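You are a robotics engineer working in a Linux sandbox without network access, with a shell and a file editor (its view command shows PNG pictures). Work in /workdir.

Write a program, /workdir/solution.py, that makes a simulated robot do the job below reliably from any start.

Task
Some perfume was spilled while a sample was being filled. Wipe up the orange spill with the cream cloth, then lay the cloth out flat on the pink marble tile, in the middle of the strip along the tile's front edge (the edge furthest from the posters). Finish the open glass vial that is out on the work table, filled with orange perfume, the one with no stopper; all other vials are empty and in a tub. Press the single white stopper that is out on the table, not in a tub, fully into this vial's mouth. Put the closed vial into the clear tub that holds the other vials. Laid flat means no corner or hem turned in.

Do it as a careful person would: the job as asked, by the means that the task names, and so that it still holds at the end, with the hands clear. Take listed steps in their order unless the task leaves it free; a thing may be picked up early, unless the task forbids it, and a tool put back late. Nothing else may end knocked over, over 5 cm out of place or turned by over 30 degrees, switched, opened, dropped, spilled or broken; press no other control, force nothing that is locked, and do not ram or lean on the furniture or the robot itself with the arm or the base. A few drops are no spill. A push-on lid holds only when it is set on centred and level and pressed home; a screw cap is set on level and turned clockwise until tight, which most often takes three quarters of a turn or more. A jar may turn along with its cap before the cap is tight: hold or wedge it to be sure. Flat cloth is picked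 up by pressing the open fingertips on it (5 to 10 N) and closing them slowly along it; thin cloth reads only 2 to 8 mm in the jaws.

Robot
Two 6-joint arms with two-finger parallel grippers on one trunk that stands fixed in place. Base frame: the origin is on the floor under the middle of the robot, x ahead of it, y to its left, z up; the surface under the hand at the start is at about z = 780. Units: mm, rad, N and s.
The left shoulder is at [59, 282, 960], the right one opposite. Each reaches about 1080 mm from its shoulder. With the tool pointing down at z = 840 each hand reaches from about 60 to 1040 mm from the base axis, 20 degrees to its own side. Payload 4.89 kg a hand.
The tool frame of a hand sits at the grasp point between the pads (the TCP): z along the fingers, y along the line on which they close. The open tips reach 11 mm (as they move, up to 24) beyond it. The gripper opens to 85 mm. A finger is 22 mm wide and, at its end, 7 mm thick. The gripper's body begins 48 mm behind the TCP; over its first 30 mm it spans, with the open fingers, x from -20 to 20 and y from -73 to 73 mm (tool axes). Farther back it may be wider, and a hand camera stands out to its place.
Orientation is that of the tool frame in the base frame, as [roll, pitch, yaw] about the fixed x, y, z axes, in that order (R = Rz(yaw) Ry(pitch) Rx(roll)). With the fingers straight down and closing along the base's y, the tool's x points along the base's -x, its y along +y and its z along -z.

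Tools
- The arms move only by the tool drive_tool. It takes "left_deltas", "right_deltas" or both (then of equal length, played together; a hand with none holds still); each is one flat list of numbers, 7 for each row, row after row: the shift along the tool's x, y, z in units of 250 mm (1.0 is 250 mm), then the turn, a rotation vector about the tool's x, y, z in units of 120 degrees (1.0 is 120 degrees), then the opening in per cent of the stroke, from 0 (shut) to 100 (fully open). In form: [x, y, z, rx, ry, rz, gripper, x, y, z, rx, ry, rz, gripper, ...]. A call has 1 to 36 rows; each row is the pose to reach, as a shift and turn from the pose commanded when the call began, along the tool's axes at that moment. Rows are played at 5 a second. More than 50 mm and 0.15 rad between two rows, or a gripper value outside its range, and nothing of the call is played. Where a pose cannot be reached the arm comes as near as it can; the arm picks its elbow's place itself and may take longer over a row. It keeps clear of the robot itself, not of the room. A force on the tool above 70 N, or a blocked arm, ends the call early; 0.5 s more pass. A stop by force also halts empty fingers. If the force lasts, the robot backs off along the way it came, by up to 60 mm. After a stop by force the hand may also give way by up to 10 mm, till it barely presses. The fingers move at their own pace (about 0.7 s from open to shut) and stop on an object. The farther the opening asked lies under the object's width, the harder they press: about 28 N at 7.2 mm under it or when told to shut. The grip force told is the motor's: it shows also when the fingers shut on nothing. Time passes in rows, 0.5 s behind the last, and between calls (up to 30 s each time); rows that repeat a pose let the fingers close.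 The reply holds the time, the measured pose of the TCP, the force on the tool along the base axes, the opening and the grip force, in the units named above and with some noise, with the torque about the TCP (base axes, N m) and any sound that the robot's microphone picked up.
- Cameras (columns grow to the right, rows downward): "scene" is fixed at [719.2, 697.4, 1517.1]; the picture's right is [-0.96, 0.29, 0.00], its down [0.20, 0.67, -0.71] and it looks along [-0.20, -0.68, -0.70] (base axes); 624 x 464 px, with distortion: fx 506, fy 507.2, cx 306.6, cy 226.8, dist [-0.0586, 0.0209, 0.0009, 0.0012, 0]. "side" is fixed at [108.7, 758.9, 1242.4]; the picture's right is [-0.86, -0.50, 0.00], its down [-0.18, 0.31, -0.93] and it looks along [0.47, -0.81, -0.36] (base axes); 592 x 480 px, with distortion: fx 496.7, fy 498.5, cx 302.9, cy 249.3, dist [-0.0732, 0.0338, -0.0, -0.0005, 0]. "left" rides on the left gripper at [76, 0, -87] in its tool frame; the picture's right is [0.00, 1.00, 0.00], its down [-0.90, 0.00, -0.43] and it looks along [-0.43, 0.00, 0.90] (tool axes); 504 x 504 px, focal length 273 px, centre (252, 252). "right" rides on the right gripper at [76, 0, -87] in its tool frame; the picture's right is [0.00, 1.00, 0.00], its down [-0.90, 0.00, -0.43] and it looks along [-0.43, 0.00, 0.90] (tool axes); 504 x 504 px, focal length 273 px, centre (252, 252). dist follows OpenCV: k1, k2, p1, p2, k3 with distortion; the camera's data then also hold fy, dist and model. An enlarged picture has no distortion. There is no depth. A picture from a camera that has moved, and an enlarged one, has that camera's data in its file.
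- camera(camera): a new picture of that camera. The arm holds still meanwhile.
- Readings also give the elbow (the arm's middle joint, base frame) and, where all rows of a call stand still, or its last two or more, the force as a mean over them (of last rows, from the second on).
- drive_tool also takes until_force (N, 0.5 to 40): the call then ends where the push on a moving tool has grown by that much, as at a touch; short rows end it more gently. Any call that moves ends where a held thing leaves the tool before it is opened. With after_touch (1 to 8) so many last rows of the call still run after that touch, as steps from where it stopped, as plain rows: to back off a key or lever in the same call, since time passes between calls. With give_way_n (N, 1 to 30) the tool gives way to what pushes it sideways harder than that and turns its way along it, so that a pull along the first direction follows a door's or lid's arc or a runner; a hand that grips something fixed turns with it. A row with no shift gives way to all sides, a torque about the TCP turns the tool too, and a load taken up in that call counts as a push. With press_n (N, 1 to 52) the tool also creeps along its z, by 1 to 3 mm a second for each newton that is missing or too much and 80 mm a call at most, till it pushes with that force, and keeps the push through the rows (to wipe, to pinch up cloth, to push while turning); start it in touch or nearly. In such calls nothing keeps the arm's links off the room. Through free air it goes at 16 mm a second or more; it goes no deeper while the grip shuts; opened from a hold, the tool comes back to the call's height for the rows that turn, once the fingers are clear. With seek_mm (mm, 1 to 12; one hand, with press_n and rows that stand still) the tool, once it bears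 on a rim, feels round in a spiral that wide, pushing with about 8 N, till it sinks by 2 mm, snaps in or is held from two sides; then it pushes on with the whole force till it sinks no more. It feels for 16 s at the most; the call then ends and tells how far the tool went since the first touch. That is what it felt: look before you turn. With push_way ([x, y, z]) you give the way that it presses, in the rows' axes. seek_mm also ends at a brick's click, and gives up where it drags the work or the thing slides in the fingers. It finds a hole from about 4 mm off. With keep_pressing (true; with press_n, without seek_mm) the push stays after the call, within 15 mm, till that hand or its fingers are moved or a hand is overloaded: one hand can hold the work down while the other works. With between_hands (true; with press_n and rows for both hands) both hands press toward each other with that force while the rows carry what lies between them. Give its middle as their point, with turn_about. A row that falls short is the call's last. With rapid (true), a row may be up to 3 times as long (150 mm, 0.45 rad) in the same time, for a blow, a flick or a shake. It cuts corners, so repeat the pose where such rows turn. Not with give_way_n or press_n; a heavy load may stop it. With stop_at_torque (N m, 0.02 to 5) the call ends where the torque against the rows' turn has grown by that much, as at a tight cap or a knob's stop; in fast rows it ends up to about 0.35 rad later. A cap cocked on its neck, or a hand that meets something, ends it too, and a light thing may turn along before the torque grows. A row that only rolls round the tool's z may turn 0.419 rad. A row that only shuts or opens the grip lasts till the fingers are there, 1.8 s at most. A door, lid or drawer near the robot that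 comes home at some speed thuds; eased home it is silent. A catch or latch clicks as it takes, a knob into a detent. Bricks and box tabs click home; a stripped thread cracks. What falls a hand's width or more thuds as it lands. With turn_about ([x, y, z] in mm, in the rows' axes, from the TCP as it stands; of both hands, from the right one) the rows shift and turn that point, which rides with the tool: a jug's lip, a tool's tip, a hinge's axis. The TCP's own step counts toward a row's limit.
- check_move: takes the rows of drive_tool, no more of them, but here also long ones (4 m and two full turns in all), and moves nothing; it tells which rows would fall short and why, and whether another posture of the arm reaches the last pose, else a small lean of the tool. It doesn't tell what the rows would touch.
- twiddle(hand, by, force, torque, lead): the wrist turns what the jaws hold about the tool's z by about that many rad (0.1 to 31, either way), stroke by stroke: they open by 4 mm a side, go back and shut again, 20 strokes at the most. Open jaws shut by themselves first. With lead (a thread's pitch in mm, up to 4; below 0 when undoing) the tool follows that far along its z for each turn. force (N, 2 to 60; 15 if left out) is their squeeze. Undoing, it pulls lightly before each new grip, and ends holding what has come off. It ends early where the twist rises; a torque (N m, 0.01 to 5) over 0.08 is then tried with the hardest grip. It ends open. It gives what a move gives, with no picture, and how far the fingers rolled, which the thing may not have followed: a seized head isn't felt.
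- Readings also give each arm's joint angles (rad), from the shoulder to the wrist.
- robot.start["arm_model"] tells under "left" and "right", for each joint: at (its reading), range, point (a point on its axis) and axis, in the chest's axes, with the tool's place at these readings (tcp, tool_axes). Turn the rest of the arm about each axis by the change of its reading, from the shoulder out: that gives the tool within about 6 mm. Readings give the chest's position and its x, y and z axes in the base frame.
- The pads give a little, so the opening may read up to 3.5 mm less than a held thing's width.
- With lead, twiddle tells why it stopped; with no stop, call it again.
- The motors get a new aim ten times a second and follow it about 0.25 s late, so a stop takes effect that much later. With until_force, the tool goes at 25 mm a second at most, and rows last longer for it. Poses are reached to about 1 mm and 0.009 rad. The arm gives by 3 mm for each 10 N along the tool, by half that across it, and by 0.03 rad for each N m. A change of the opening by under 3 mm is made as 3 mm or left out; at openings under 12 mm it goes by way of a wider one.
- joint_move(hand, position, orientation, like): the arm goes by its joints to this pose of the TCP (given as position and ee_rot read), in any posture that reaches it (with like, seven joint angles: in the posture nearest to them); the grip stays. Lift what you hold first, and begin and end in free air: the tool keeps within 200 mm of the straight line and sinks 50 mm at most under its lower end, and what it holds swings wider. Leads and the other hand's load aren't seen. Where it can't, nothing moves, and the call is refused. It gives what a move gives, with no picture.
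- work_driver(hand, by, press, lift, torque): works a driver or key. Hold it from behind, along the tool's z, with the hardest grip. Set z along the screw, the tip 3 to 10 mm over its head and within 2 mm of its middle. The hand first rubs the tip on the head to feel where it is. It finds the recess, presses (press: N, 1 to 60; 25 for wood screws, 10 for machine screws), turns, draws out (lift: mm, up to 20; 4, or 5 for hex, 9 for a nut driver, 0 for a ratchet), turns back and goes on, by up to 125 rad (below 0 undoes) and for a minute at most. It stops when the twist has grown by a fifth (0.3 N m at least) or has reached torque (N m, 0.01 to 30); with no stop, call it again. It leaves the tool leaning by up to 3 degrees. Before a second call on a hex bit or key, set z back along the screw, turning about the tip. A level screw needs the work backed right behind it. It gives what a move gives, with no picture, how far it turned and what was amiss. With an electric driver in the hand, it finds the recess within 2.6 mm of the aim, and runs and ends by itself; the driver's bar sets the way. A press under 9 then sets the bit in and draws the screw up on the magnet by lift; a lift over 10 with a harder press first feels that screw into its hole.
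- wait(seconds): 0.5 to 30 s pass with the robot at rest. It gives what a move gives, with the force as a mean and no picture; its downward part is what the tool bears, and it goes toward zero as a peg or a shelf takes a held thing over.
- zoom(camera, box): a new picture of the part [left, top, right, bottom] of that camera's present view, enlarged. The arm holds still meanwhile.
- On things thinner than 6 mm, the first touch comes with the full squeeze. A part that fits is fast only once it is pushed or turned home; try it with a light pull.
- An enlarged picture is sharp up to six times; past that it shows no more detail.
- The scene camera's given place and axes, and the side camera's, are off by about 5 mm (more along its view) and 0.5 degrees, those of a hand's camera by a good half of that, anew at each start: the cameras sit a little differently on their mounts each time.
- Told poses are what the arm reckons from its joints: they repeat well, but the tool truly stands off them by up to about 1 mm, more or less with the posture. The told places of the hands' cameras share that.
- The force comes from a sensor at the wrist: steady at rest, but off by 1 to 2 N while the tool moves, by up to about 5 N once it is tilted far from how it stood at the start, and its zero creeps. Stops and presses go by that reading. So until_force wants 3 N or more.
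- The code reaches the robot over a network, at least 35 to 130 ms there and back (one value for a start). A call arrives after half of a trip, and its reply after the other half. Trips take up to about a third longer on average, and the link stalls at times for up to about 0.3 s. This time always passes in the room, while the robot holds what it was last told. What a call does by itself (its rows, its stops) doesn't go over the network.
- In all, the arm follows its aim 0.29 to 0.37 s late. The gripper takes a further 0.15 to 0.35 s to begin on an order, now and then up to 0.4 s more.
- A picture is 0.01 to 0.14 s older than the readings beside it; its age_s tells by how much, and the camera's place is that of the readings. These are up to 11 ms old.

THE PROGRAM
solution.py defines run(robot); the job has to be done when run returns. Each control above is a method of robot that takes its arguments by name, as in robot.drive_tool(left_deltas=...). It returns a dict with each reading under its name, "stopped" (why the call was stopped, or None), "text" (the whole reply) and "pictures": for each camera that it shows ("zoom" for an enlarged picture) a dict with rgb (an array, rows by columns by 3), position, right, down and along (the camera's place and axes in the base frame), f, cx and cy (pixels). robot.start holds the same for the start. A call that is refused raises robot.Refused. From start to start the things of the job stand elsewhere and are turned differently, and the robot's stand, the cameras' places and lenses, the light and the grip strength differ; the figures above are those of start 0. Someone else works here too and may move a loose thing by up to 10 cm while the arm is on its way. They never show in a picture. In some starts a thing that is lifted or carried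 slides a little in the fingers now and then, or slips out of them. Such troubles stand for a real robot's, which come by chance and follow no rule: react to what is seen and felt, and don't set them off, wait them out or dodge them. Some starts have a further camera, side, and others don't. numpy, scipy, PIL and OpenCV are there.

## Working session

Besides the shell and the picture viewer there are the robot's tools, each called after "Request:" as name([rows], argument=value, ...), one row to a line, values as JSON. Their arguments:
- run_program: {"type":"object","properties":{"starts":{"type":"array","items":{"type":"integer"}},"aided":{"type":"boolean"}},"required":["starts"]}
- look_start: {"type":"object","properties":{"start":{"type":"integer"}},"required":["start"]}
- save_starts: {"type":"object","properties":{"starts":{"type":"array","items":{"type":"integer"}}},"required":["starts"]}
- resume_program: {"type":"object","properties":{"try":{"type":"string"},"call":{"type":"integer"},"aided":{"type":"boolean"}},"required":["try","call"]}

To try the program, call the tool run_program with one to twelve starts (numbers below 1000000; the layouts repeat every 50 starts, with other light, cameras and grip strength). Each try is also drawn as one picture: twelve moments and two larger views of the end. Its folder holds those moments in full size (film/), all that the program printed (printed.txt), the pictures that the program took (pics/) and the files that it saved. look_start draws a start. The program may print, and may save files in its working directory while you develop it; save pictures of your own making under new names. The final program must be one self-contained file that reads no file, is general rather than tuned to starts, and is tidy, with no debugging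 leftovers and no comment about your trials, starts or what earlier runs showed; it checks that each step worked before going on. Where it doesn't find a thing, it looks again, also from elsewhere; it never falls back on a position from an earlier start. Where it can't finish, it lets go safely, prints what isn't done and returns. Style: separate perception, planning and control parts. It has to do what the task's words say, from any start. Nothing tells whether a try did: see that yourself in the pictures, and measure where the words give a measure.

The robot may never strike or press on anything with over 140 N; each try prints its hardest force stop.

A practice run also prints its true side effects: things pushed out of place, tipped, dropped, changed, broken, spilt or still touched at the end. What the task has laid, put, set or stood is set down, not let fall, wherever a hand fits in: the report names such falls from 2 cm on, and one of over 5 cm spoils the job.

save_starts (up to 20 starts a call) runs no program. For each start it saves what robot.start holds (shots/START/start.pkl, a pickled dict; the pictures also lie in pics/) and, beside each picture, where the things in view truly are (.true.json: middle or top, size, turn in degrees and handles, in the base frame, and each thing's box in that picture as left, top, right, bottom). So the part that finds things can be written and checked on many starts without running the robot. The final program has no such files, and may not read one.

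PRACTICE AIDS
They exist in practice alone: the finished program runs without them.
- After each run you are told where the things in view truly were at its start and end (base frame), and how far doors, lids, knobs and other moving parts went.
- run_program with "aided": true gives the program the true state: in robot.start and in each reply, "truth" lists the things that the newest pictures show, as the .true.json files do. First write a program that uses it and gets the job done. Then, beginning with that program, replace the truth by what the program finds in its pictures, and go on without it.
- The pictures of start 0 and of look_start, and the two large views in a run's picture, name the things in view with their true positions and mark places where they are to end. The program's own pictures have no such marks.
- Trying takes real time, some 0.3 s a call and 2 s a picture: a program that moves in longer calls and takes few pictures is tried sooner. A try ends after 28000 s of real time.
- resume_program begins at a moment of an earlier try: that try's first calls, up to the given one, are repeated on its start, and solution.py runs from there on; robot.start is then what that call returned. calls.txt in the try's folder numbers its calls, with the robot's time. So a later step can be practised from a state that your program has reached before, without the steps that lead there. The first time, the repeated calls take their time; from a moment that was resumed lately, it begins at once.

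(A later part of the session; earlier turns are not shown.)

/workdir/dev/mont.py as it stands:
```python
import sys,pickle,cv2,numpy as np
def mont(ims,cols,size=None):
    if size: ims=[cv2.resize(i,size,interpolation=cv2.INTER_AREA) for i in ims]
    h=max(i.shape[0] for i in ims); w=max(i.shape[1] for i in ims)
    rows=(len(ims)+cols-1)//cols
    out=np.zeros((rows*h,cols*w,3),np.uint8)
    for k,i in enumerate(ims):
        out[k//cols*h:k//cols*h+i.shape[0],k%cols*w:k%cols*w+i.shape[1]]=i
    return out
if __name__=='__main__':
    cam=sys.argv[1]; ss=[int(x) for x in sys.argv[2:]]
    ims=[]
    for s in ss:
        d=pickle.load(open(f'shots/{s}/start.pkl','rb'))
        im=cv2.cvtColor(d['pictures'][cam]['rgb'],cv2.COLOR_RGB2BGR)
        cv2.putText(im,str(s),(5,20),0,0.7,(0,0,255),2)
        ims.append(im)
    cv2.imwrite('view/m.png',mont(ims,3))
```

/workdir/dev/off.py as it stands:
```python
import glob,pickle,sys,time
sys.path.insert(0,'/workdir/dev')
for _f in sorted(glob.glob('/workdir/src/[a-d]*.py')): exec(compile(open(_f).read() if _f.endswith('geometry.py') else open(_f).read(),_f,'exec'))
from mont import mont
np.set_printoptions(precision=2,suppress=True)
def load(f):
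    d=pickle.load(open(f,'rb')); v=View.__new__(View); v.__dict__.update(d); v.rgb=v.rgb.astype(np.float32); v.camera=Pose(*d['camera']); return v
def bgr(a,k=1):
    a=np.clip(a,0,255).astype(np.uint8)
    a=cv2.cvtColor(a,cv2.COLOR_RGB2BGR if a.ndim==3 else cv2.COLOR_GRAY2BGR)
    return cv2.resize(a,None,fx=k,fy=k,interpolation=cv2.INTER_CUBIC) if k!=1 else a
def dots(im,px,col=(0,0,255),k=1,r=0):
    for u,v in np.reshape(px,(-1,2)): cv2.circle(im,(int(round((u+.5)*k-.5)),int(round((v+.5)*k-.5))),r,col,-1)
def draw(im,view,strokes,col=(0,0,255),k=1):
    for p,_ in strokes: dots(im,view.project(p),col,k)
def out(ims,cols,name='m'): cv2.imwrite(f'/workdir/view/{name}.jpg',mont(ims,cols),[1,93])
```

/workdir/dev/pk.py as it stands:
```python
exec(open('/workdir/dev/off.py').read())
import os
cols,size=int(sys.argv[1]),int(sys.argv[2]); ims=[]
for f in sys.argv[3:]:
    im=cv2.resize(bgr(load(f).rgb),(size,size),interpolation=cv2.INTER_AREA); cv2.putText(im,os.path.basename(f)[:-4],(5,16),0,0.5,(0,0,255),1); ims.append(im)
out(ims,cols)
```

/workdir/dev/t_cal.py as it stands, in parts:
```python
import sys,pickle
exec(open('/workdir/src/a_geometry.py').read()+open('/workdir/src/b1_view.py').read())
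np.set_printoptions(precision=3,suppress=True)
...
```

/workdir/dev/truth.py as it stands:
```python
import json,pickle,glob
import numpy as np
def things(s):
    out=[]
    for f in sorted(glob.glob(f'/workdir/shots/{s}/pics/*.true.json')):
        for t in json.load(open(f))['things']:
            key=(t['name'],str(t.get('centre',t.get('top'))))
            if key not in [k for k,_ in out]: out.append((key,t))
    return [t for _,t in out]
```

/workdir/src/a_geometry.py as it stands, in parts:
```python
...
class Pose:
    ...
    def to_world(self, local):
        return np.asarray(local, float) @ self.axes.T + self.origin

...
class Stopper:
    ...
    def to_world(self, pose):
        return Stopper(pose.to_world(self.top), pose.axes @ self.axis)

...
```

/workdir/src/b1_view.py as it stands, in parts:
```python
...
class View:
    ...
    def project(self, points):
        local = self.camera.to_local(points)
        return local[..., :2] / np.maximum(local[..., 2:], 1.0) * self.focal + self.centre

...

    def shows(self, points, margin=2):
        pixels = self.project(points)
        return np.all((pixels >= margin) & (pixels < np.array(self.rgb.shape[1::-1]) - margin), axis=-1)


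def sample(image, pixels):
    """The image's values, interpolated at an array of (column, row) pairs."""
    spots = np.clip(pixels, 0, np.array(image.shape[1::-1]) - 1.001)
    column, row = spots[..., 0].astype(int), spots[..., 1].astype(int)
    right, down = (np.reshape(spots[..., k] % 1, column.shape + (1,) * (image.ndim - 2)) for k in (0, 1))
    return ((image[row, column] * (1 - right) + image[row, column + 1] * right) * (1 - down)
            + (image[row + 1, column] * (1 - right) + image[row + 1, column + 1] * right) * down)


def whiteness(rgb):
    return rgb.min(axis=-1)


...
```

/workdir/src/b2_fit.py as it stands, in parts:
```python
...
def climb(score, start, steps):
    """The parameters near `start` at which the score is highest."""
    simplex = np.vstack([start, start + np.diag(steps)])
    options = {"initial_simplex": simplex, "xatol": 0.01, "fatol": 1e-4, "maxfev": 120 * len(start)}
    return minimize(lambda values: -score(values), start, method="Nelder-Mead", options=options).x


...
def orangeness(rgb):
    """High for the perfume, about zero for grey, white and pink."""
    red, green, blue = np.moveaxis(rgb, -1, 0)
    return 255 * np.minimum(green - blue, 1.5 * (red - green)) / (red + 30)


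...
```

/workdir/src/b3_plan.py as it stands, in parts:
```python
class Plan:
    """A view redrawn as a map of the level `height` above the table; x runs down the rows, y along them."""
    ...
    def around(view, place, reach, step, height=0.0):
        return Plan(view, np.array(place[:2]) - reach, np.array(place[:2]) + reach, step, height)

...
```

View /workdir/view/m.jpg

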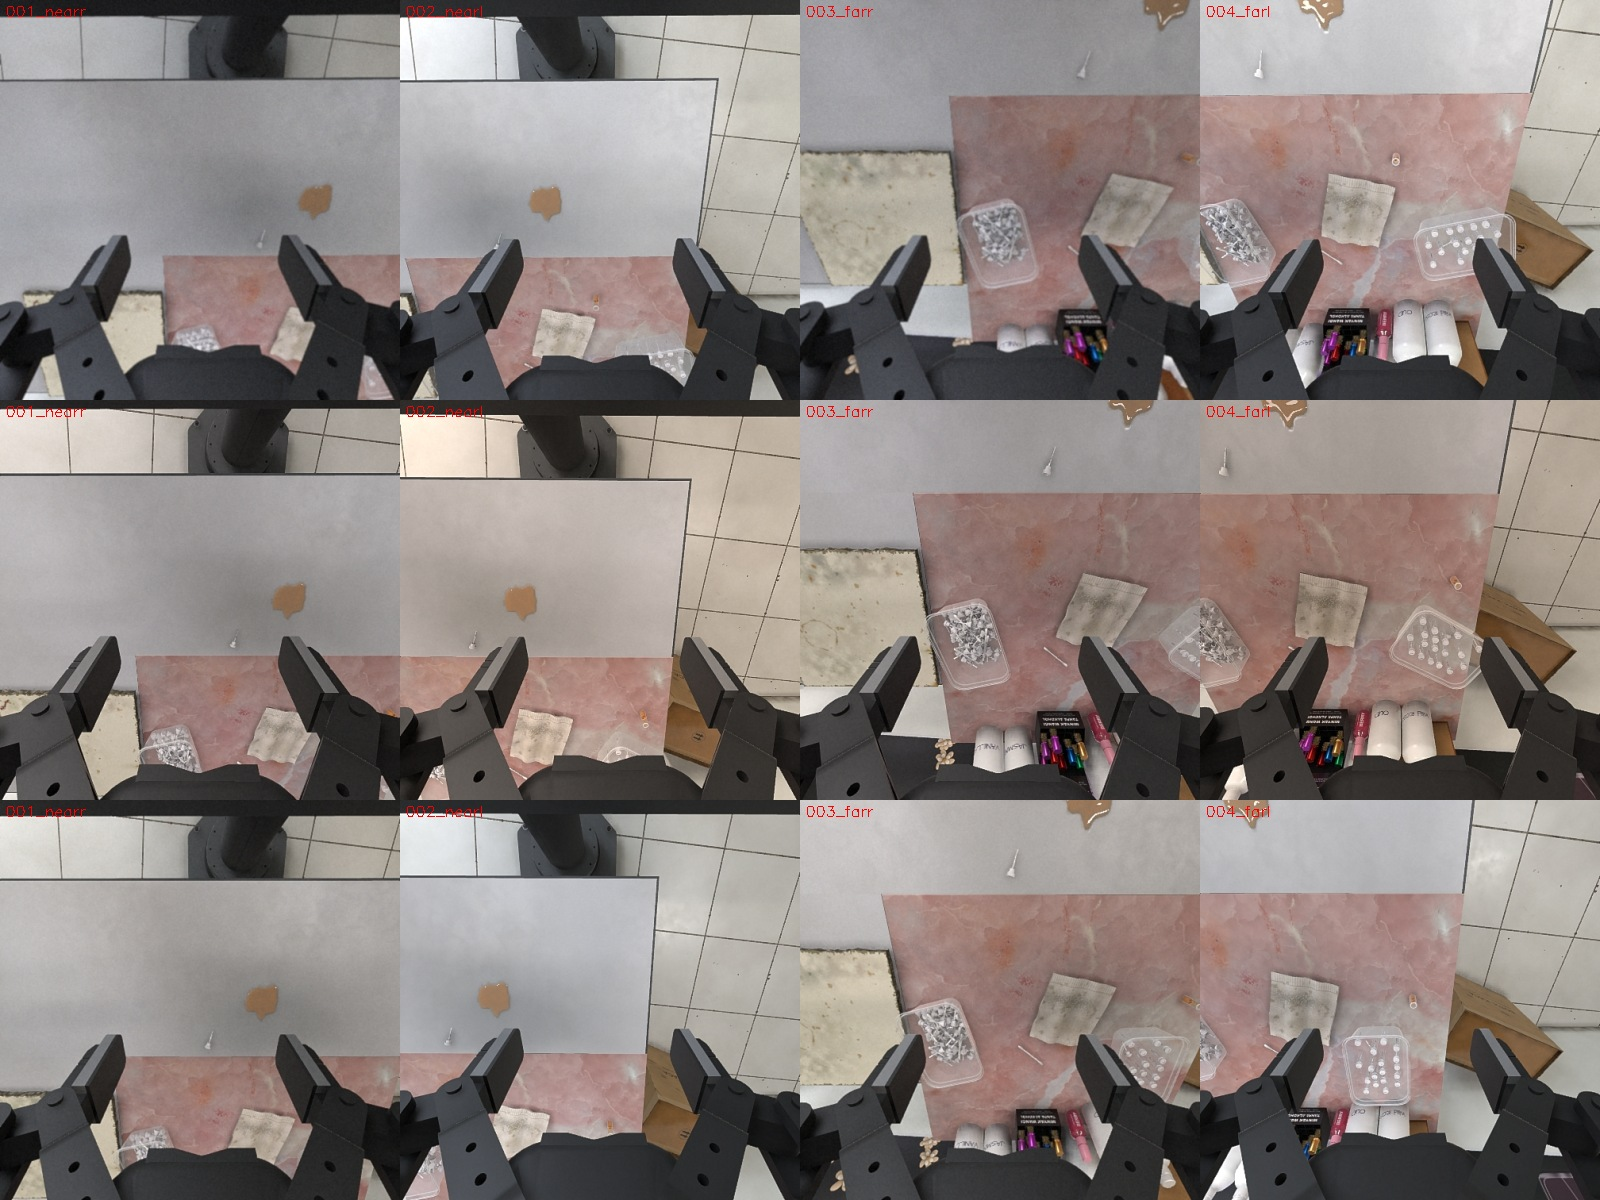

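```bash
cd /workdir && python3 dev/pk.py 3 520 runs/011_start1/*tub*.pkl runs/011_start2/*tub*.pkl runs/011_start5/*tub*.pkl; python3 -c "
exec(open('/workdir/dev/off.py').read())
v=load('runs/011_start1/005_tub0.pkl'); print(v.rgb.shape,v.focal,v.centre)
v=load('runs/011_start1/001_nearr.pkl'); print(v.rgb.shape,v.focal,v.centre)"
```

```text
(504, 504, 3) 549.9 [257.5 251.5]
(504, 504, 3) 272.8 [251.5 251.5]
```

View /workdir/view/m.jpg

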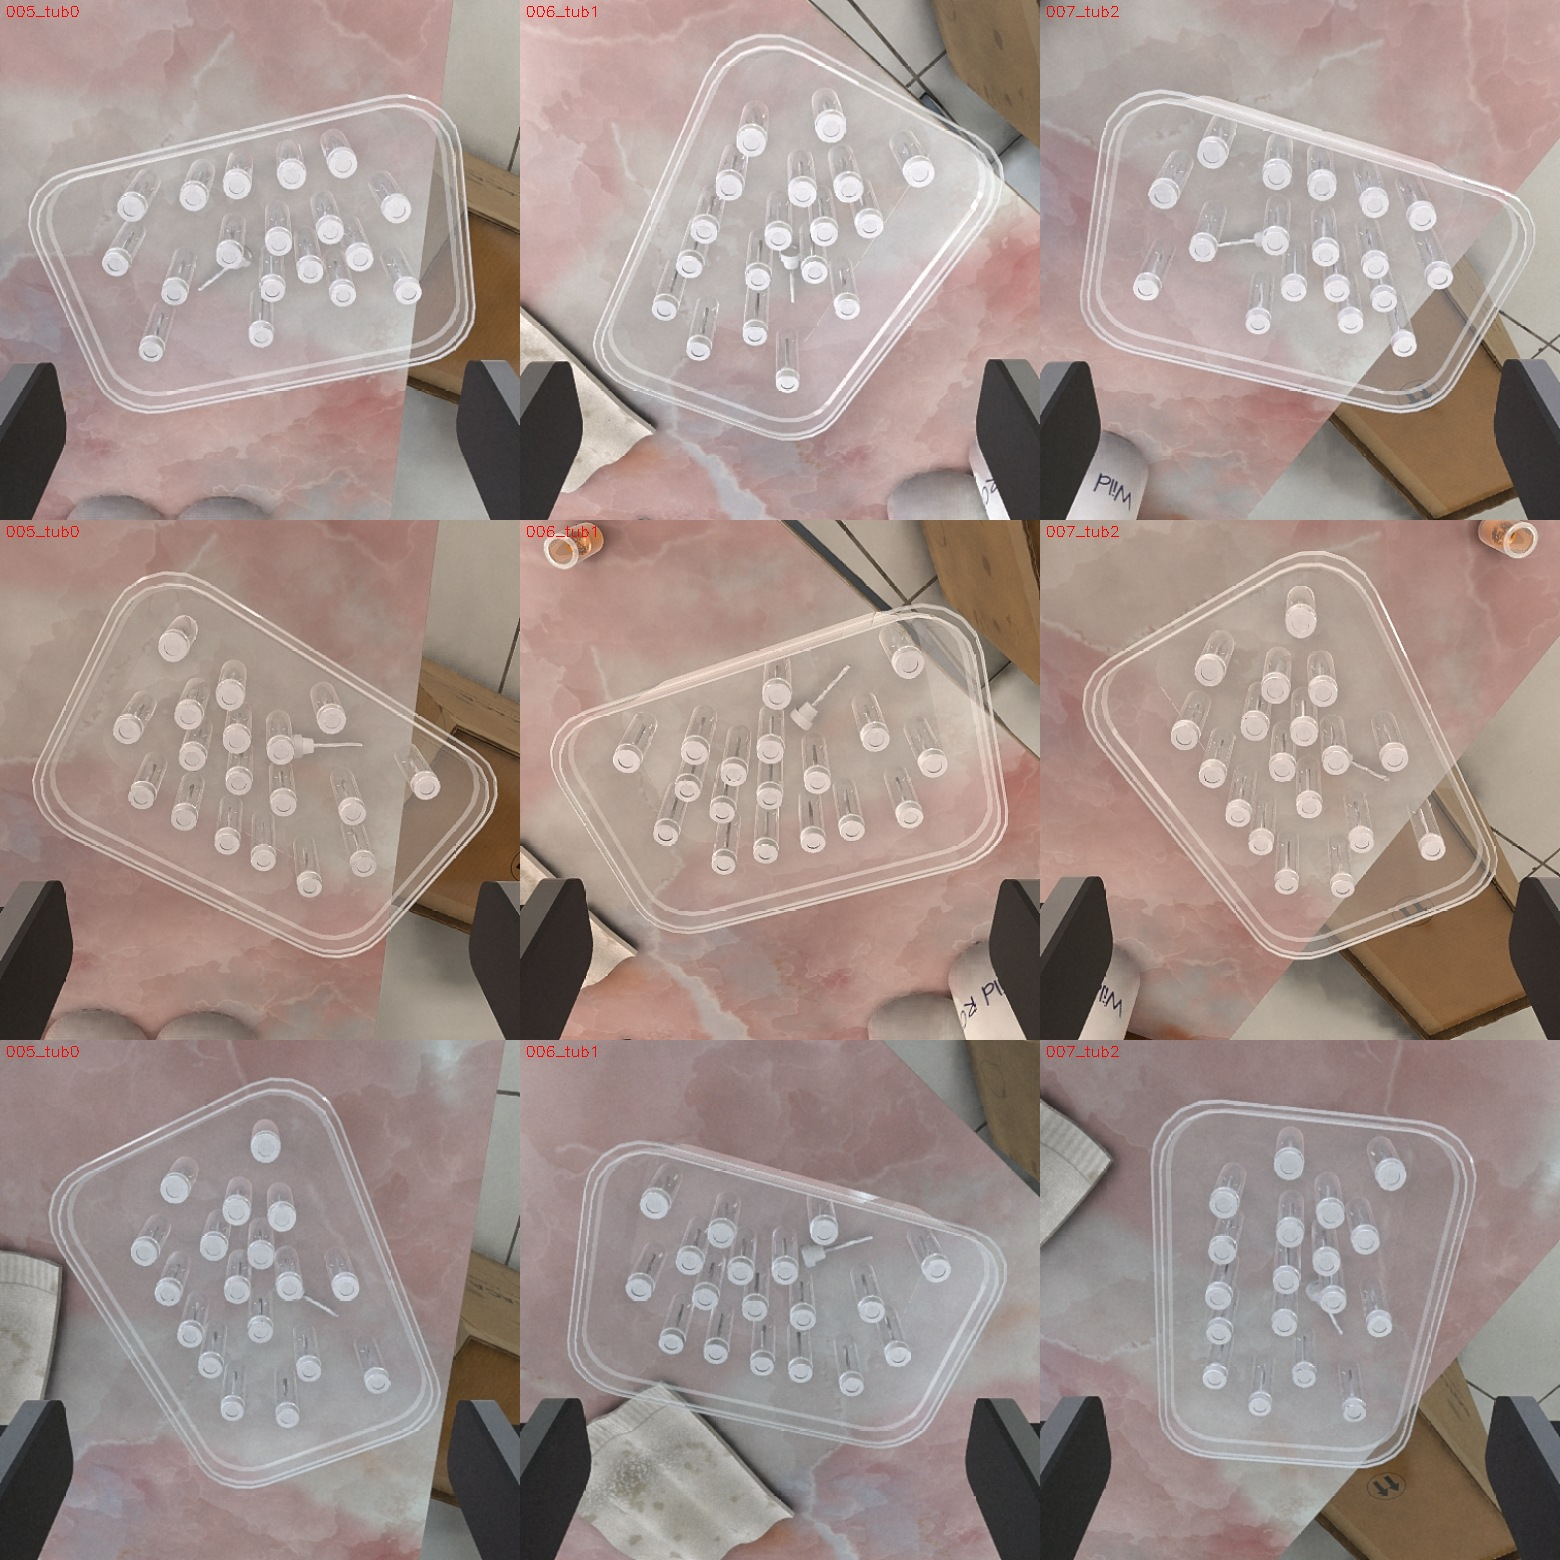

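```bash
cd /workdir && cat > dev/t_tub.py <<'EOF'
exec(open('/workdir/dev/off.py').read())
import json
T=json.load(open('runs/011_start1/truth.json'))
seen=set()
for t in T:
    if t['name'] not in seen: seen.add(t['name']); print(t)
tub=[t for t in T if t['name']=='vial tub'][0]
ims=[]
for n in ('005_tub0','006_tub1','007_tub2'):
    v=load(f'runs/011_start1/{n}.pkl')
    for h in (55,62):
        p=Plan.around(v,tub['top'],115,0.5,h); ims.append(bgr(p.rgb))
ims=ims[0::2]+ims[1::2]
out(ims,3)
EOF
python3 dev/t_tub.py | cut -c1-330
```

```text
{'name': 'cleaning cloth', 'centre': [804.0, 65.0, 784.0], 'corners': [[883.0, 104.0, 786.0], [751.0, 141.0, 785.0], [723.0, 24.0, 783.0], [856.0, -10.0, 784.0]], 'top_z': 789.0, 'own_corners': [[751.0, 141.0, 785.0], [723.0, 24.0, 783.0], [856.0, -10.0, 784.0], [883.0, 104.0, 786.0]], 'lies_open': 0.98}
{'name': 'pink tile front edge', 'top': [680.0, 50.0, 780.0], 'size': [520.0, 140.0], 'yaw': -90.0}
{'name': 'glass vial', 'centre': [695.0, 143.0, 798.0], 'size': [12.0, 12.0, 36.0], 'yaw': 146.0, 'tilt': 0, 'foot_top_z': [780.0, 816.0]}
{'name': 'vial tub', 'top': [852.0, 266.0, 782.0], 'size': [86.0, 138.0], 'yaw': 13.0}
{'name': 'vial stopper', 'centre': [560.0, -49.0, 783.0], 'size': [12.0, 12.0, 36.0], 'yaw': 54.0, 'tilt': 82, 'foot_top_z': [773.0, 793.0]}
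{'name': 'cotton bud', 'centre': [825.0, -179.0, 802.0], 'size': [72.0, 4.0, 5.0], 'yaw': -138.0, 'tilt': 108, 'foot_top_z': [795.0, 809.0]}
```

View /workdir/view/m.jpg

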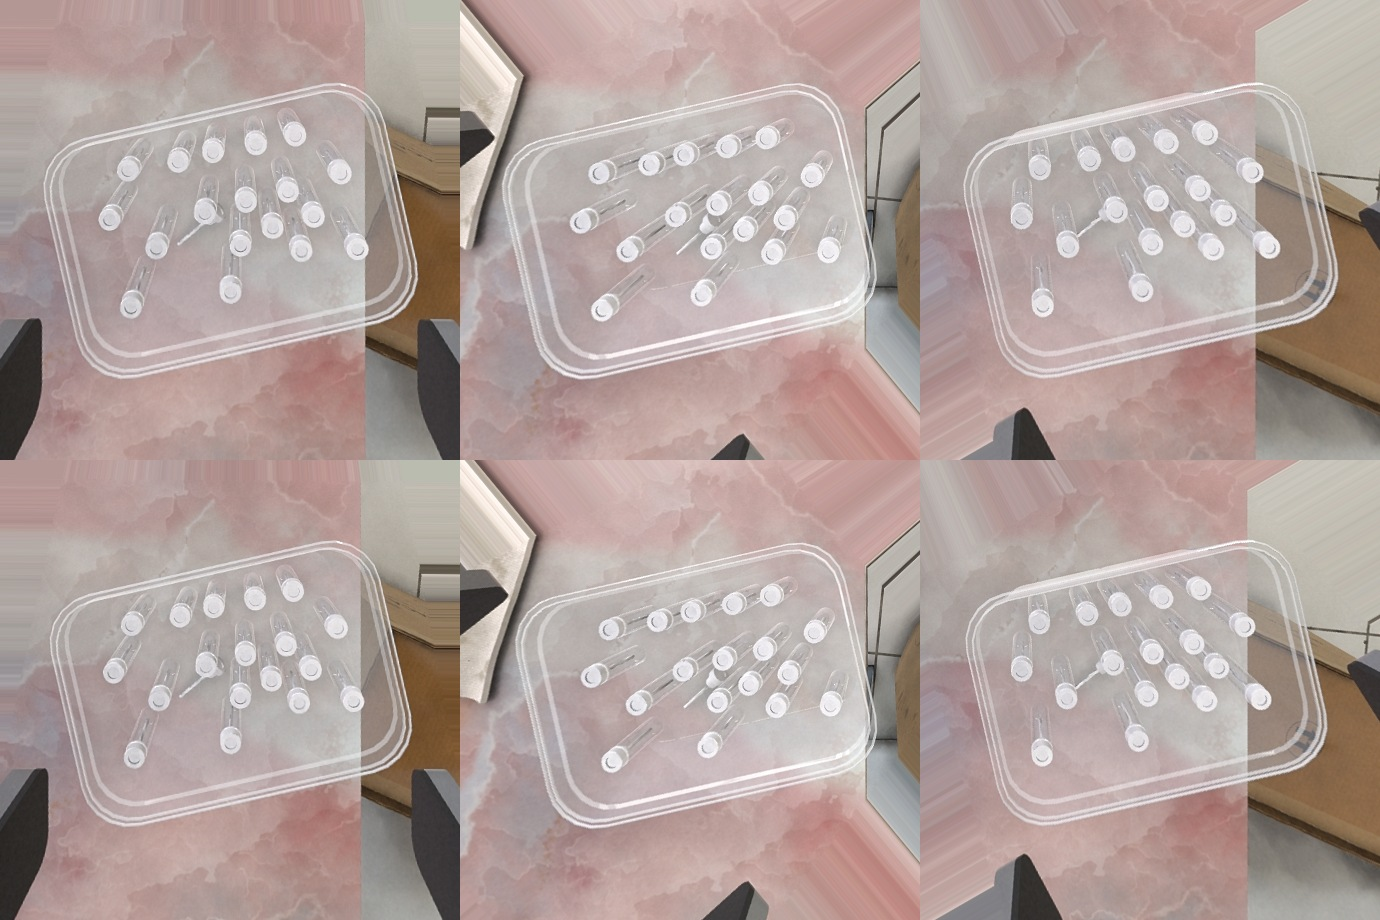

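```bash
cd /workdir && cat > dev/t_tub.py <<'EOF'
exec(open('/workdir/dev/off.py').read())
import json
def rr(a,b,r,n=160):
    t=np.linspace(0,2*np.pi,n,endpoint=False)
    pts=[]
    for sx,sy,a0 in ((1,1,0),(-1,1,90),(-1,-1,180),(1,-1,270)):
        ang=np.radians(a0+np.linspace(0,90,8))
        pts+=list(np.c_[sx*(a-r)+r*np.cos(ang),sy*(b-r)+r*np.sin(ang)])
    pts=np.array(pts+pts[:1]); d=np.r_[0,np.cumsum(np.hypot(*np.diff(pts,axis=0).T))]
    s=np.linspace(0,d[-1],n,endpoint=False)
    return np.c_[np.interp(s,d,pts[:,0]),np.interp(s,d,pts[:,1])]
for s in (1,5,8,9,11,14,21,25,32,37):
    if 'False' in open(f'runs/011_start{s}/printed.txt').read(): continue
    T=json.load(open(f'runs/011_start{s}/truth.json'))
    tub=[t for t in T if t['name']=='vial tub'][0]
    vs=[load(f'runs/011_start{s}/{n}.pkl') for n in ('005_tub0','006_tub1','007_tub2')]
    rid=[]
    for v in vs:
        w=whiteness(v.rgb); rid.append(cv2.GaussianBlur(w,(0,0),1.0)-cv2.GaussianBlur(w,(0,0),3))
    def pts(p):
        q=rr(p[3],p[4],p[5]); c,sn=np.cos(np.radians(p[2])),np.sin(np.radians(p[2]))
        return np.c_[p[0]+c*q[:,0]-sn*q[:,1],p[1]+sn*q[:,0]+c*q[:,1],np.full(len(q),780+p[6])]
    def sc(p): return np.mean([np.tanh(sample(r,v.project(pts(p)))/8).mean() for v,r in zip(vs,rid)])
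    res=[]
    for a in np.arange(52,63,1.5):
      for h in (44,50,56):
        p=np.array([*tub['top'][:2],tub['yaw'],a,a+26,22,h]); p=climb(sc,p,[1,1,1,1,1,2,2]); res.append((round(sc(p),2),p))
    res.sort(key=lambda r:-r[0]); print(s,tub)
    for r in res[:12]: print(r)
    vi={tuple(t['centre']) for t in T if t['name']=='glass vial' and t['foot_top_z'][0]>781}
    c,sn=np.cos(np.radians(tub['yaw'])),np.sin(np.radians(tub['yaw']))
    q=np.array(sorted(vi))[:,:2]-tub['top'][:2]; print(np.round(np.c_[c*q[:,0]+sn*q[:,1],-sn*q[:,0]+c*q[:,1]]).tolist())
EOF
python3 dev/t_tub.py | cut -c1-400
```

```text
1 {'name': 'vial tub', 'top': [852.0, 266.0, 782.0], 'size': [86.0, 138.0], 'yaw': 13.0}
(np.float64(0.97), array([851.74, 265.95,  12.72,  60.51,  86.55,  25.22,  55.64]))
(np.float64(0.97), array([851.74, 265.95,  12.72,  60.51,  86.56,  25.22,  55.64]))
(np.float64(0.95), array([851.76, 265.85,  12.7 ,  57.35,  83.5 ,  23.25,  55.93]))
(np.float64(0.95), array([851.75, 265.86,  12.71,  57.35,  83.49,  23.26,  55.93]))
(np.float64(0.85), array([851.75, 266.07,  12.78,  55.51,  81.82,  21.45,  48.78]))
(np.float64(0.85), array([851.77, 266.04,  12.78,  55.52,  81.82,  21.48,  48.74]))
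(np.float64(0.85), array([851.75, 266.07,  12.79,  55.51,  81.83,  21.48,  48.78]))
(np.float64(0.68), array([852.93, 266.43,  12.76,  58.57,  83.96,  21.48,  42.68]))
(np.float64(0.64), array([851.29, 266.38,  12.75,  59.75,  85.13,  22.84,  53.03]))
(np.float64(0.62), array([854.21, 266.52,  12.49,  53.44,  82.13,  22.  ,  48.17]))
(np.float64(0.62), array([854.21, 266.52,  12.48,  53.45,  82.13,  22.  ,  48.16]))
(np.float64(0.6), array([854.12, 266.47,  12.7 ,  53.61,  82.09,  18.86,  47.45]))Traceback (most recent call last):
  File "/workdir/dev/t_tub.py", line 32, in <module>
    q=np.array(sorted(vi))[:,:2]-tub['top'][:2]; print(np.round(np.c_[c*q[:,0]+sn*q[:,1],-sn*q[:,0]+c*q[:,1]]).tolist())
      ~~~~~~~~~~~~~~~~~~~~^^^^^^
IndexError: too many indices for array: array is 1-dimensional, but 2 were indexed
```

```bash
cd /workdir && cat > dev/t_tub2.py <<'EOF'
exec(open('/workdir/dev/off.py').read())
import json
s=1
vs=[load(f'runs/011_start{s}/{n}.pkl') for n in ('005_tub0','006_tub1','007_tub2')]
c0=np.array([851.75,265.9]); yaw=12.72
ims=[]
def heads(v,h):
    p=Plan.around(v,c0,100,0.5,h); w=whiteness(p.rgb)
    r=np.hypot(*np.mgrid[-20:21,-20:21])*0.5
    k=(r<5.5)/(r<5.5).sum()-((r>6.5)&(r<9))/((r>6.5)&(r<9)).sum()
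    f=cv2.filter2D(w,-1,np.float32(k))
    m=(f==ndimage.maximum_filter(f,21))&(f>8)
    ij=np.argwhere(m); P=p.to_world(ij[:,::-1])
    c,sn=np.cos(np.radians(yaw)),np.sin(np.radians(yaw)); q=P[:,:2]-c0; q=np.c_[c*q[:,0]+sn*q[:,1],-sn*q[:,0]+c*q[:,1]]
    ok=(abs(q[:,0])<48)&(abs(q[:,1])<74)
    return q[ok],f[m][ok],p
for v in vs:
    q,f,p=heads(v,41); o=np.argsort(q[:,1]); print(np.c_[q,f][o].round(0).tolist())
    ims.append(bgr(Plan.around(v,c0,100,0.35,1.6).rgb))
out(ims,3)
EOF
python3 dev/t_tub2.py; grep -n "vial" runs/011_start1/printed.txt | head; python3 - <<'EOF'
import sys; sys.path.insert(0,'/workdir/dev')
from truth import things
import collections
for s in (0,1,2): print(collections.Counter(t['name'] for t in things(s)))
EOF
```

```text
[[-13.0, -63.0, 49.0], [36.0, -63.0, 40.0], [-36.0, -48.0, 40.0], [7.0, -42.0, 40.0], [-35.0, -21.0, 46.0], [-6.0, -13.0, 40.0], [39.0, -9.0, 39.0], [-36.0, -2.0, 52.0], [16.0, 2.0, 40.0], [-7.0, 10.0, 48.0], [10.0, 20.0, 47.0], [-35.0, 22.0, 51.0], [25.0, 33.0, 40.0], [-7.0, 33.0, 50.0], [-35.0, 43.0, 54.0], [9.0, 43.0, 50.0], [-10.0, 62.0, 46.0], [32.0, 63.0, 52.0], [5.0, 67.0, 17.0], [-20.0, 73.0, 15.0]]
[[-13.0, -64.0, 51.0], [35.0, -63.0, 58.0], [11.0, -60.0, 9.0], [-36.0, -49.0, 44.0], [8.0, -43.0, 54.0], [-11.0, -37.0, 8.0], [-45.0, -32.0, 8.0], [-6.0, -29.0, 9.0], [-35.0, -22.0, 47.0], [-5.0, -14.0, 45.0], [39.0, -10.0, 40.0], [-36.0, -2.0, 40.0], [16.0, 1.0, 48.0], [-6.0, 9.0, 54.0], [-47.0, 12.0, 11.0], [10.0, 20.0, 50.0], [-35.0, 21.0, 45.0], [-7.0, 32.0, 52.0], [25.0, 32.0, 42.0], [9.0, 43.0, 52.0], [-35.0, 43.0, 47.0], [-6.0, 48.0, 8.0], [31.0, 62.0, 41.0], [-10.0, 62.0, 49.0]]
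[[-13.0, -64.0, 43.0], [36.0, -62.0, 50.0], [-37.0, -48.0, 42.0], [7.0, -43.0, 48.0], [-36.0, -21.0, 46.0], [-6.0, -13.0, 36.0], [40.0, -9.0, 41.0], [-37.0, -2.0, 48.0], [16.0, 2.0, 40.0], [-7.0, 10.0, 53.0], [10.0, 21.0, 45.0], [-36.0, 21.0, 44.0], [-7.0, 33.0, 44.0], [26.0, 33.0, 38.0], [-35.0, 43.0, 49.0], [10.0, 43.0, 41.0], [4.0, 57.0, 21.0], [32.0, 63.0, 80.0], [-9.0, 63.0, 62.0]]
Counter({'vial stopper': 11, 'cleaning cloth': 1, 'pink tile front edge': 1, 'glass vial': 1, 'vial tub': 1, 'cotton bud': 1})
Counter({'vial stopper': 12, 'cleaning cloth': 1, 'pink tile front edge': 1, 'glass vial': 1, 'vial tub': 1})
Counter({'vial stopper': 9, 'glass vial': 4, 'cleaning cloth': 1, 'pink tile front edge': 1, 'vial tub': 1})
```

View /workdir/view/m.jpg

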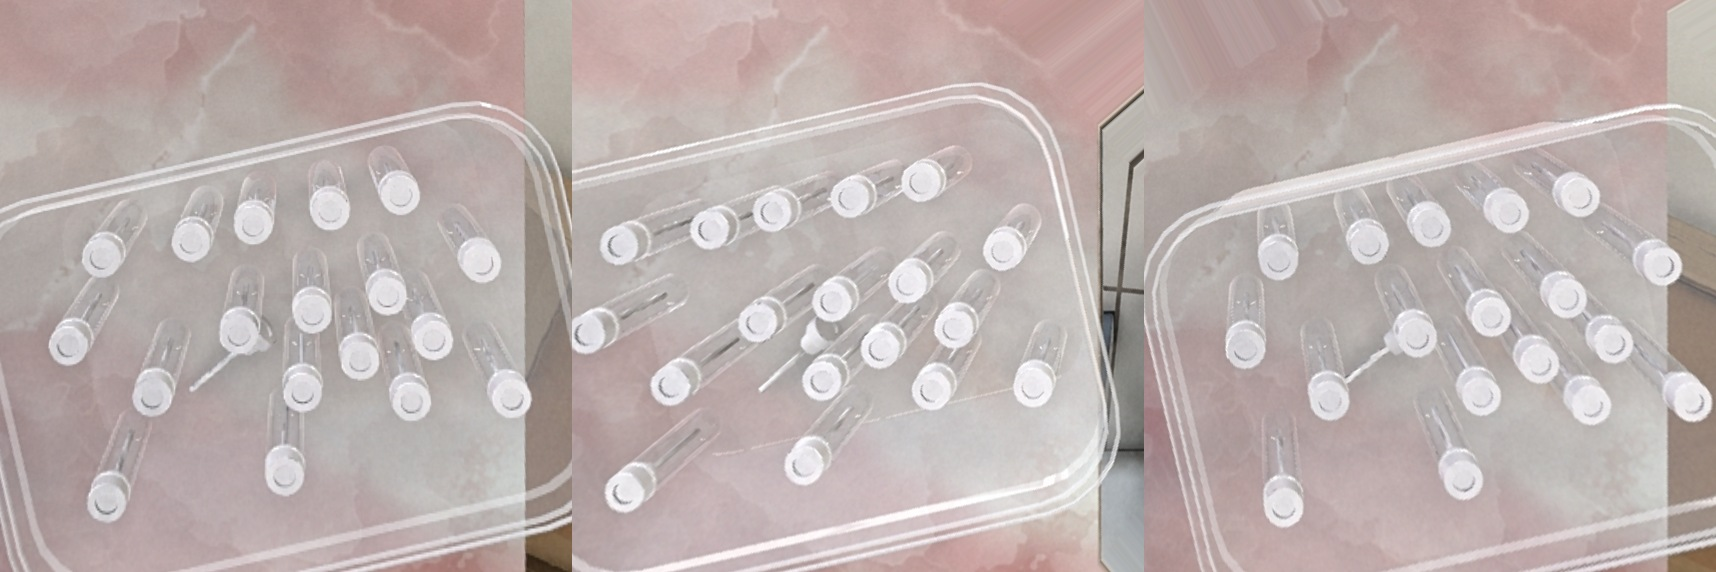

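```bash
cd /workdir
cat > dev/t_col.py <<'EOF'
exec(open('/workdir/dev/off.py').read())
import json,os
from truth import things
def col(v,p,r=8):
    pl=Plan.around(v,p,r,1.0); return np.median(pl.rgb.reshape(-1,3),axis=0) if pl.seen.all() else np.zeros(3)
for s in (1,2,3,5,8,9,11,14,21,25,32,37):
    T=json.load(open(f'runs/011_start{s}/truth.json'))
    e=np.array([t for t in T if t['name'].startswith('pink')][0]['top'])
    row=[]
    for n in ('001_nearr','003_farr','002_nearl','004_farl'):
        v=load(f'runs/011_start{s}/{n}.pkl'); c=col(v,e+[-100,-30,0]); row.append(f'{c[1]:4.0f} {c[0]/c[1]:.3f} {c[2]/c[1]:.3f}')
    print(s,' | '.join(row))
def rrd(p,c,yaw,a,b,r):
    q=np.array(p[:2])-c[:2]; cs,sn=np.cos(np.radians(yaw)),np.sin(np.radians(yaw)); q=np.abs([cs*q[0]+sn*q[1],-sn*q[0]+cs*q[1]])-[a-r,b-r]
    return np.hypot(*np.maximum(q,0))+min(q.max(),0)-r
for s in range(40):
    T=things(s); g=lambda n:[t for t in T if t['name']==n]
    try:
        e=np.array(g('pink tile front edge')[0]['top']); v=[t for t in g('glass vial') if t['foot_top_z'][0]<781][0]['centre']; tub=g('vial tub')[0]; c=g('cleaning cloth')[0]
        tc=np.array(tub['top'])
        print(s,e[:2],'vial',(v-e)[:2],'tub',(tc-e)[:2],tub['yaw'],'rim-strip %.0f rim-vial %.0f rim-cloth %.0f'%(rrd(e,tc,tub['yaw'],60.5,86.5,25),rrd(v,tc,tub['yaw'],60.5,86.5,25),min(rrd(np.array(a)*(1-k)+np.array(b)*k,tc,tub['yaw'],60.5,86.5,25) for a,b in zip(c['corners'],c['corners'][1:]+c['corners'][:1]) for k in np.linspace(0,1,20))))
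    except Exception as x: print(s,'?',x)
EOF
python3 dev/t_col.py
```

```text
1   54 0.968 1.035 |  143 1.009 1.009 |  158 0.994 1.017 |  193 1.002 1.012
2  132 1.027 0.986 |  149 1.025 1.003 |  128 1.062 0.956 |  155 1.062 0.961
3  131 1.014 0.984 |  166 1.023 0.982 |   61 0.966 1.069 |  183 1.000 1.017
5  144 0.959 1.017 |  163 0.972 1.010 |  124 0.951 1.040 |  147 0.963 1.028
8   47 1.056 0.945 |  150 1.049 0.973 |  133 1.016 0.997 |  147 1.017 0.997
9  108 1.071 1.008 |  121 1.081 1.011 |  123 0.987 1.040 |  145 0.992 1.035
11  154 1.017 1.007 |  128 1.016 1.004 |  119 1.031 0.999 |  139 1.048 0.978
14  157 1.008 1.025 |  162 1.005 1.017 |  100 0.979 1.076 |  135 1.017 1.019
21   47 1.004 1.001 |  152 0.998 1.014 |  150 1.014 0.984 |  160 1.016 0.984
25  114 0.990 1.025 |  151 0.992 1.031 |  118 0.999 1.011 |  124 1.005 1.019
32  142 0.999 0.987 |  144 1.009 0.979 |  124 0.952 1.029 |  150 0.964 1.016
37  140 1.018 1.004 |  134 1.016 1.004 |   41 1.003 0.981 |  173 0.994 1.024
0 [630.  50.] vial [-57. 274.] tub [163. 199.] 62.0 rim-strip 192 rim-vial 143 rim-cloth 56
1 [680.  50.] vial [15. 93.] tub [172. 216.] 13.0 rim-strip 187 rim-vial 122 rim-cloth 52
2 [680.   0.] vial [ 56. 244.] tub [179. 226.] 149.0 rim-strip 199 rim-vial 54 rim-cloth 65
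3 [680. -50.] vial [ 94. 225.] tub [231. 160.] -88.0 rim-strip 185 rim-vial 56 rim-cloth 32
4 [630.  50.] vial [-298.   19.] tub [124. 220.] -110.0 rim-strip 189 rim-vial 374 rim-cloth 74
5 [680. -50.] vial [-166.  215.] tub [ 75. 192.] 114.0 rim-strip 114 rim-vial 146 rim-cloth 30
6 [680.   0.] vial [-110.   41.] tub [241. 206.] -8.0 rim-strip 223 rim-vial 301 rim-cloth 66
7 [680.  50.] vial [-95. 164.] tub [126. 228.] -82.0 rim-strip 172 rim-vial 141 rim-cloth 68
8 [680.  50.] vial [-230.  279.] tub [ 36. 212.] -106.0 rim-strip 153 rim-vial 188 rim-cloth 46
9 [680. -50.] vial [ 53. -87.] tub [270. 188.] 5.0 rim-strip 245 rim-vial 257 rim-cloth 54
10 [630. -50.] vial [-51. -15.] tub [ 47. 219.] -19.0 rim-strip 136 rim-vial 167 rim-cloth 34
11 [730. -50.] vial [-71. 275.] tub [ 55. 230.] 80.0 rim-strip 176 rim-vial 45 rim-cloth 74
12 [630.  50.] vial [-55. 133.] tub [231. 214.] 116.0 rim-strip 221 rim-vial 207 rim-cloth 69
13 [680.   0.] vial [-81. -36.] tub [ 86. 232.] 82.0 rim-strip 181 rim-vial 237 rim-cloth 81
14 [730. -50.] vial [25. 52.] tub [ 77. 189.] -88.0 rim-strip 127 rim-vial 75 rim-cloth 37
15 [680.   0.] vial [-106.   20.] tub [ 78. 198.] 61.0 rim-strip 150 rim-vial 185 rim-cloth 31
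16 [680.   0.] vial [ 43. 256.] tub [198. 220.] 179.0 rim-strip 202 rim-vial 95 rim-cloth 65
17 [730.   0.] vial [-342.  130.] tub [104. 227.] 172.0 rim-strip 156 rim-vial 379 rim-cloth 53
18 [680.   0.] vial [-263.  115.] tub [ 88. 225.] -93.0 rim-strip 169 rim-vial 273 rim-cloth 74
19 [680.   0.] vial [-7. 33.] tub [134. 179.] 71.0 rim-strip 153 rim-vial 125 rim-cloth 38
20 [730.   0.] vial [ -1. -93.] tub [230. 227.] 61.0 rim-strip 251 rim-vial 331 rim-cloth 104
21 [730.  50.] vial [-107.  274.] tub [208. 238.] 69.0 rim-strip 240 rim-vial 224 rim-cloth 113
22 [680.   0.] vial [-55.  31.] tub [181. 220.] 38.0 rim-strip 218 rim-vial 242 rim-cloth 64
23 [680.   0.] vial [20. 45.] tub [ 49. 212.] -62.0 rim-strip 127 rim-vial 82 rim-cloth 57
24 [680.   0.] vial [  9. -13.] tub [ 79. 207.] 157.0 rim-strip 135 rim-vial 143 rim-cloth 23
25 [630. -50.] vial [-89.  25.] tub [ 65. 199.] 41.0 rim-strip 126 rim-vial 170 rim-cloth 14
26 [730.   0.] vial [-213.  123.] tub [139. 222.] -165.0 rim-strip 170 rim-vial 305 rim-cloth 49
27 [680. -50.] vial [-99.  -7.] tub [ 95. 226.] 139.0 rim-strip 151 rim-vial 217 rim-cloth 41
28 [680. -50.] vial [-320.   48.] tub [ 65. 216.] -61.0 rim-strip 133 rim-vial 332 rim-cloth 52
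29 [680.   0.] vial [-18. 267.] tub [131. 198.] -102.0 rim-strip 162 rim-vial 74 rim-cloth 57
30 [630. -50.] vial [-194.  165.] tub [247. 236.] -3.0 rim-strip 248 rim-vial 377 rim-cloth 94
31 [680.   0.] vial [-226.   83.] tub [154. 196.] 88.0 rim-strip 162 rim-vial 302 rim-cloth 49
32 [680. -50.] vial [14. 41.] tub [  2. 232.] -87.0 rim-strip 171 rim-vial 131 rim-cloth 84
33 [730.  50.] vial [-197.  132.] tub [146. 235.] -71.0 rim-strip 182 rim-vial 271 rim-cloth 70
34 [730.  50.] vial [-215.  182.] tub [ 83. 213.] 125.0 rim-strip 133 rim-vial 204 rim-cloth 35
35 [630.  50.] vial [-293.   55.] tub [112. 210.] 37.0 rim-strip 159 rim-vial 361 rim-cloth 35
36 [630. -50.] vial [-103.  -30.] tub [ 82. 220.] -96.0 rim-strip 167 rim-vial 227 rim-cloth 69
37 [730.   0.] vial [-326.  136.] tub [247. 223.] 162.0 rim-strip 237 rim-vial 497 rim-cloth 88
38 [680. -50.] vial [-52. 290.] tub [184. 211.] -166.0 rim-strip 193 rim-vial 164 rim-cloth 50
39 [630.   0.] vial [31. -4.] tub [252. 204.] 174.0 rim-strip 231 rim-vial 209 rim-cloth 66
```

```bash
cd /workdir && python3 - <<'EOF'
import re
p='src/b1_view.py'; s=open(p).read()
old=s[s.index('    def shows(self'):s.index('def sample(')]
new='''    def shows(self, points):
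        """Which of these points lie in the picture and are not hidden by the camera's own open gripper."""
        pixels = self.project(points)
        right, down = np.moveaxis((pixels - self.centre) / self.focal, -1, 0)
        hidden = (down > 0.62) | ((down > 0.12) & (np.abs(right) > 0.28))
        return np.all((pixels >= 2) & (pixels < np.array(self.rgb.shape[1::-1]) - 2), axis=-1) & ~hidden


'''
s=s.replace(old,new); open(p,'w').write(s)
EOF
cat >> dev/off.py <<'EOF'
import json
def run11(s,names):
    T=json.load(open(f'/workdir/runs/011_start{s}/truth.json'))
    e=np.array([t for t in T if t['name'].startswith('pink')][0]['top'])
    bal={}
    for h,n in (('r','003_farr'),('l','004_farl')):
        pl=Plan.around(load(f'/workdir/runs/011_start{s}/{n}.pkl'),e+[-95,40,0],15,1.0); c=np.median(pl.rgb.reshape(-1,3),axis=0); bal[h]=c[1]/c
    vs=[]
    for n in names:
        v=load(glob.glob(f'/workdir/runs/011_start{s}/*_{n}.pkl')[0]); v.rgb=v.rgb*np.float32(bal['r' if n in('nearr','farr','stop') else 'l']); vs.append(v)
    return vs,T,e
S11=(1,2,3,5,8,9,11,14,21,25,32,37)
EOF
cat > dev/t_m.py <<'EOF'
exec(open('/workdir/dev/off.py').read())
ims=[]
for s in (2,5,9):
    vs,T,e=run11(s,('nearr','nearl','farr','farl'))
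    ps=[Plan(v,(230,-450),(1100,420),1.7) for v in vs]
    rgb=np.zeros_like(ps[0].rgb); q=np.zeros(rgb.shape[:2])
    for v,p in zip(vs,ps):
        P=p.to_world(np.moveaxis(np.indices(q.shape)[::-1],0,-1)); w=p.seen/np.linalg.norm(P-v.camera.origin,axis=-1); m=w>q; rgb[m]=p.rgb[m]; q[m]=w[m]
    r,g,b=np.moveaxis(cv2.GaussianBlur(rgb,(0,0),0.8),-1,0)
    ims+=[bgr(rgb),bgr(128+600*(r-g)/(r+30)),bgr(60+3*orangeness(rgb))]
out(ims,3)
EOF
python3 dev/t_m.py
```

```text
(no output)
```

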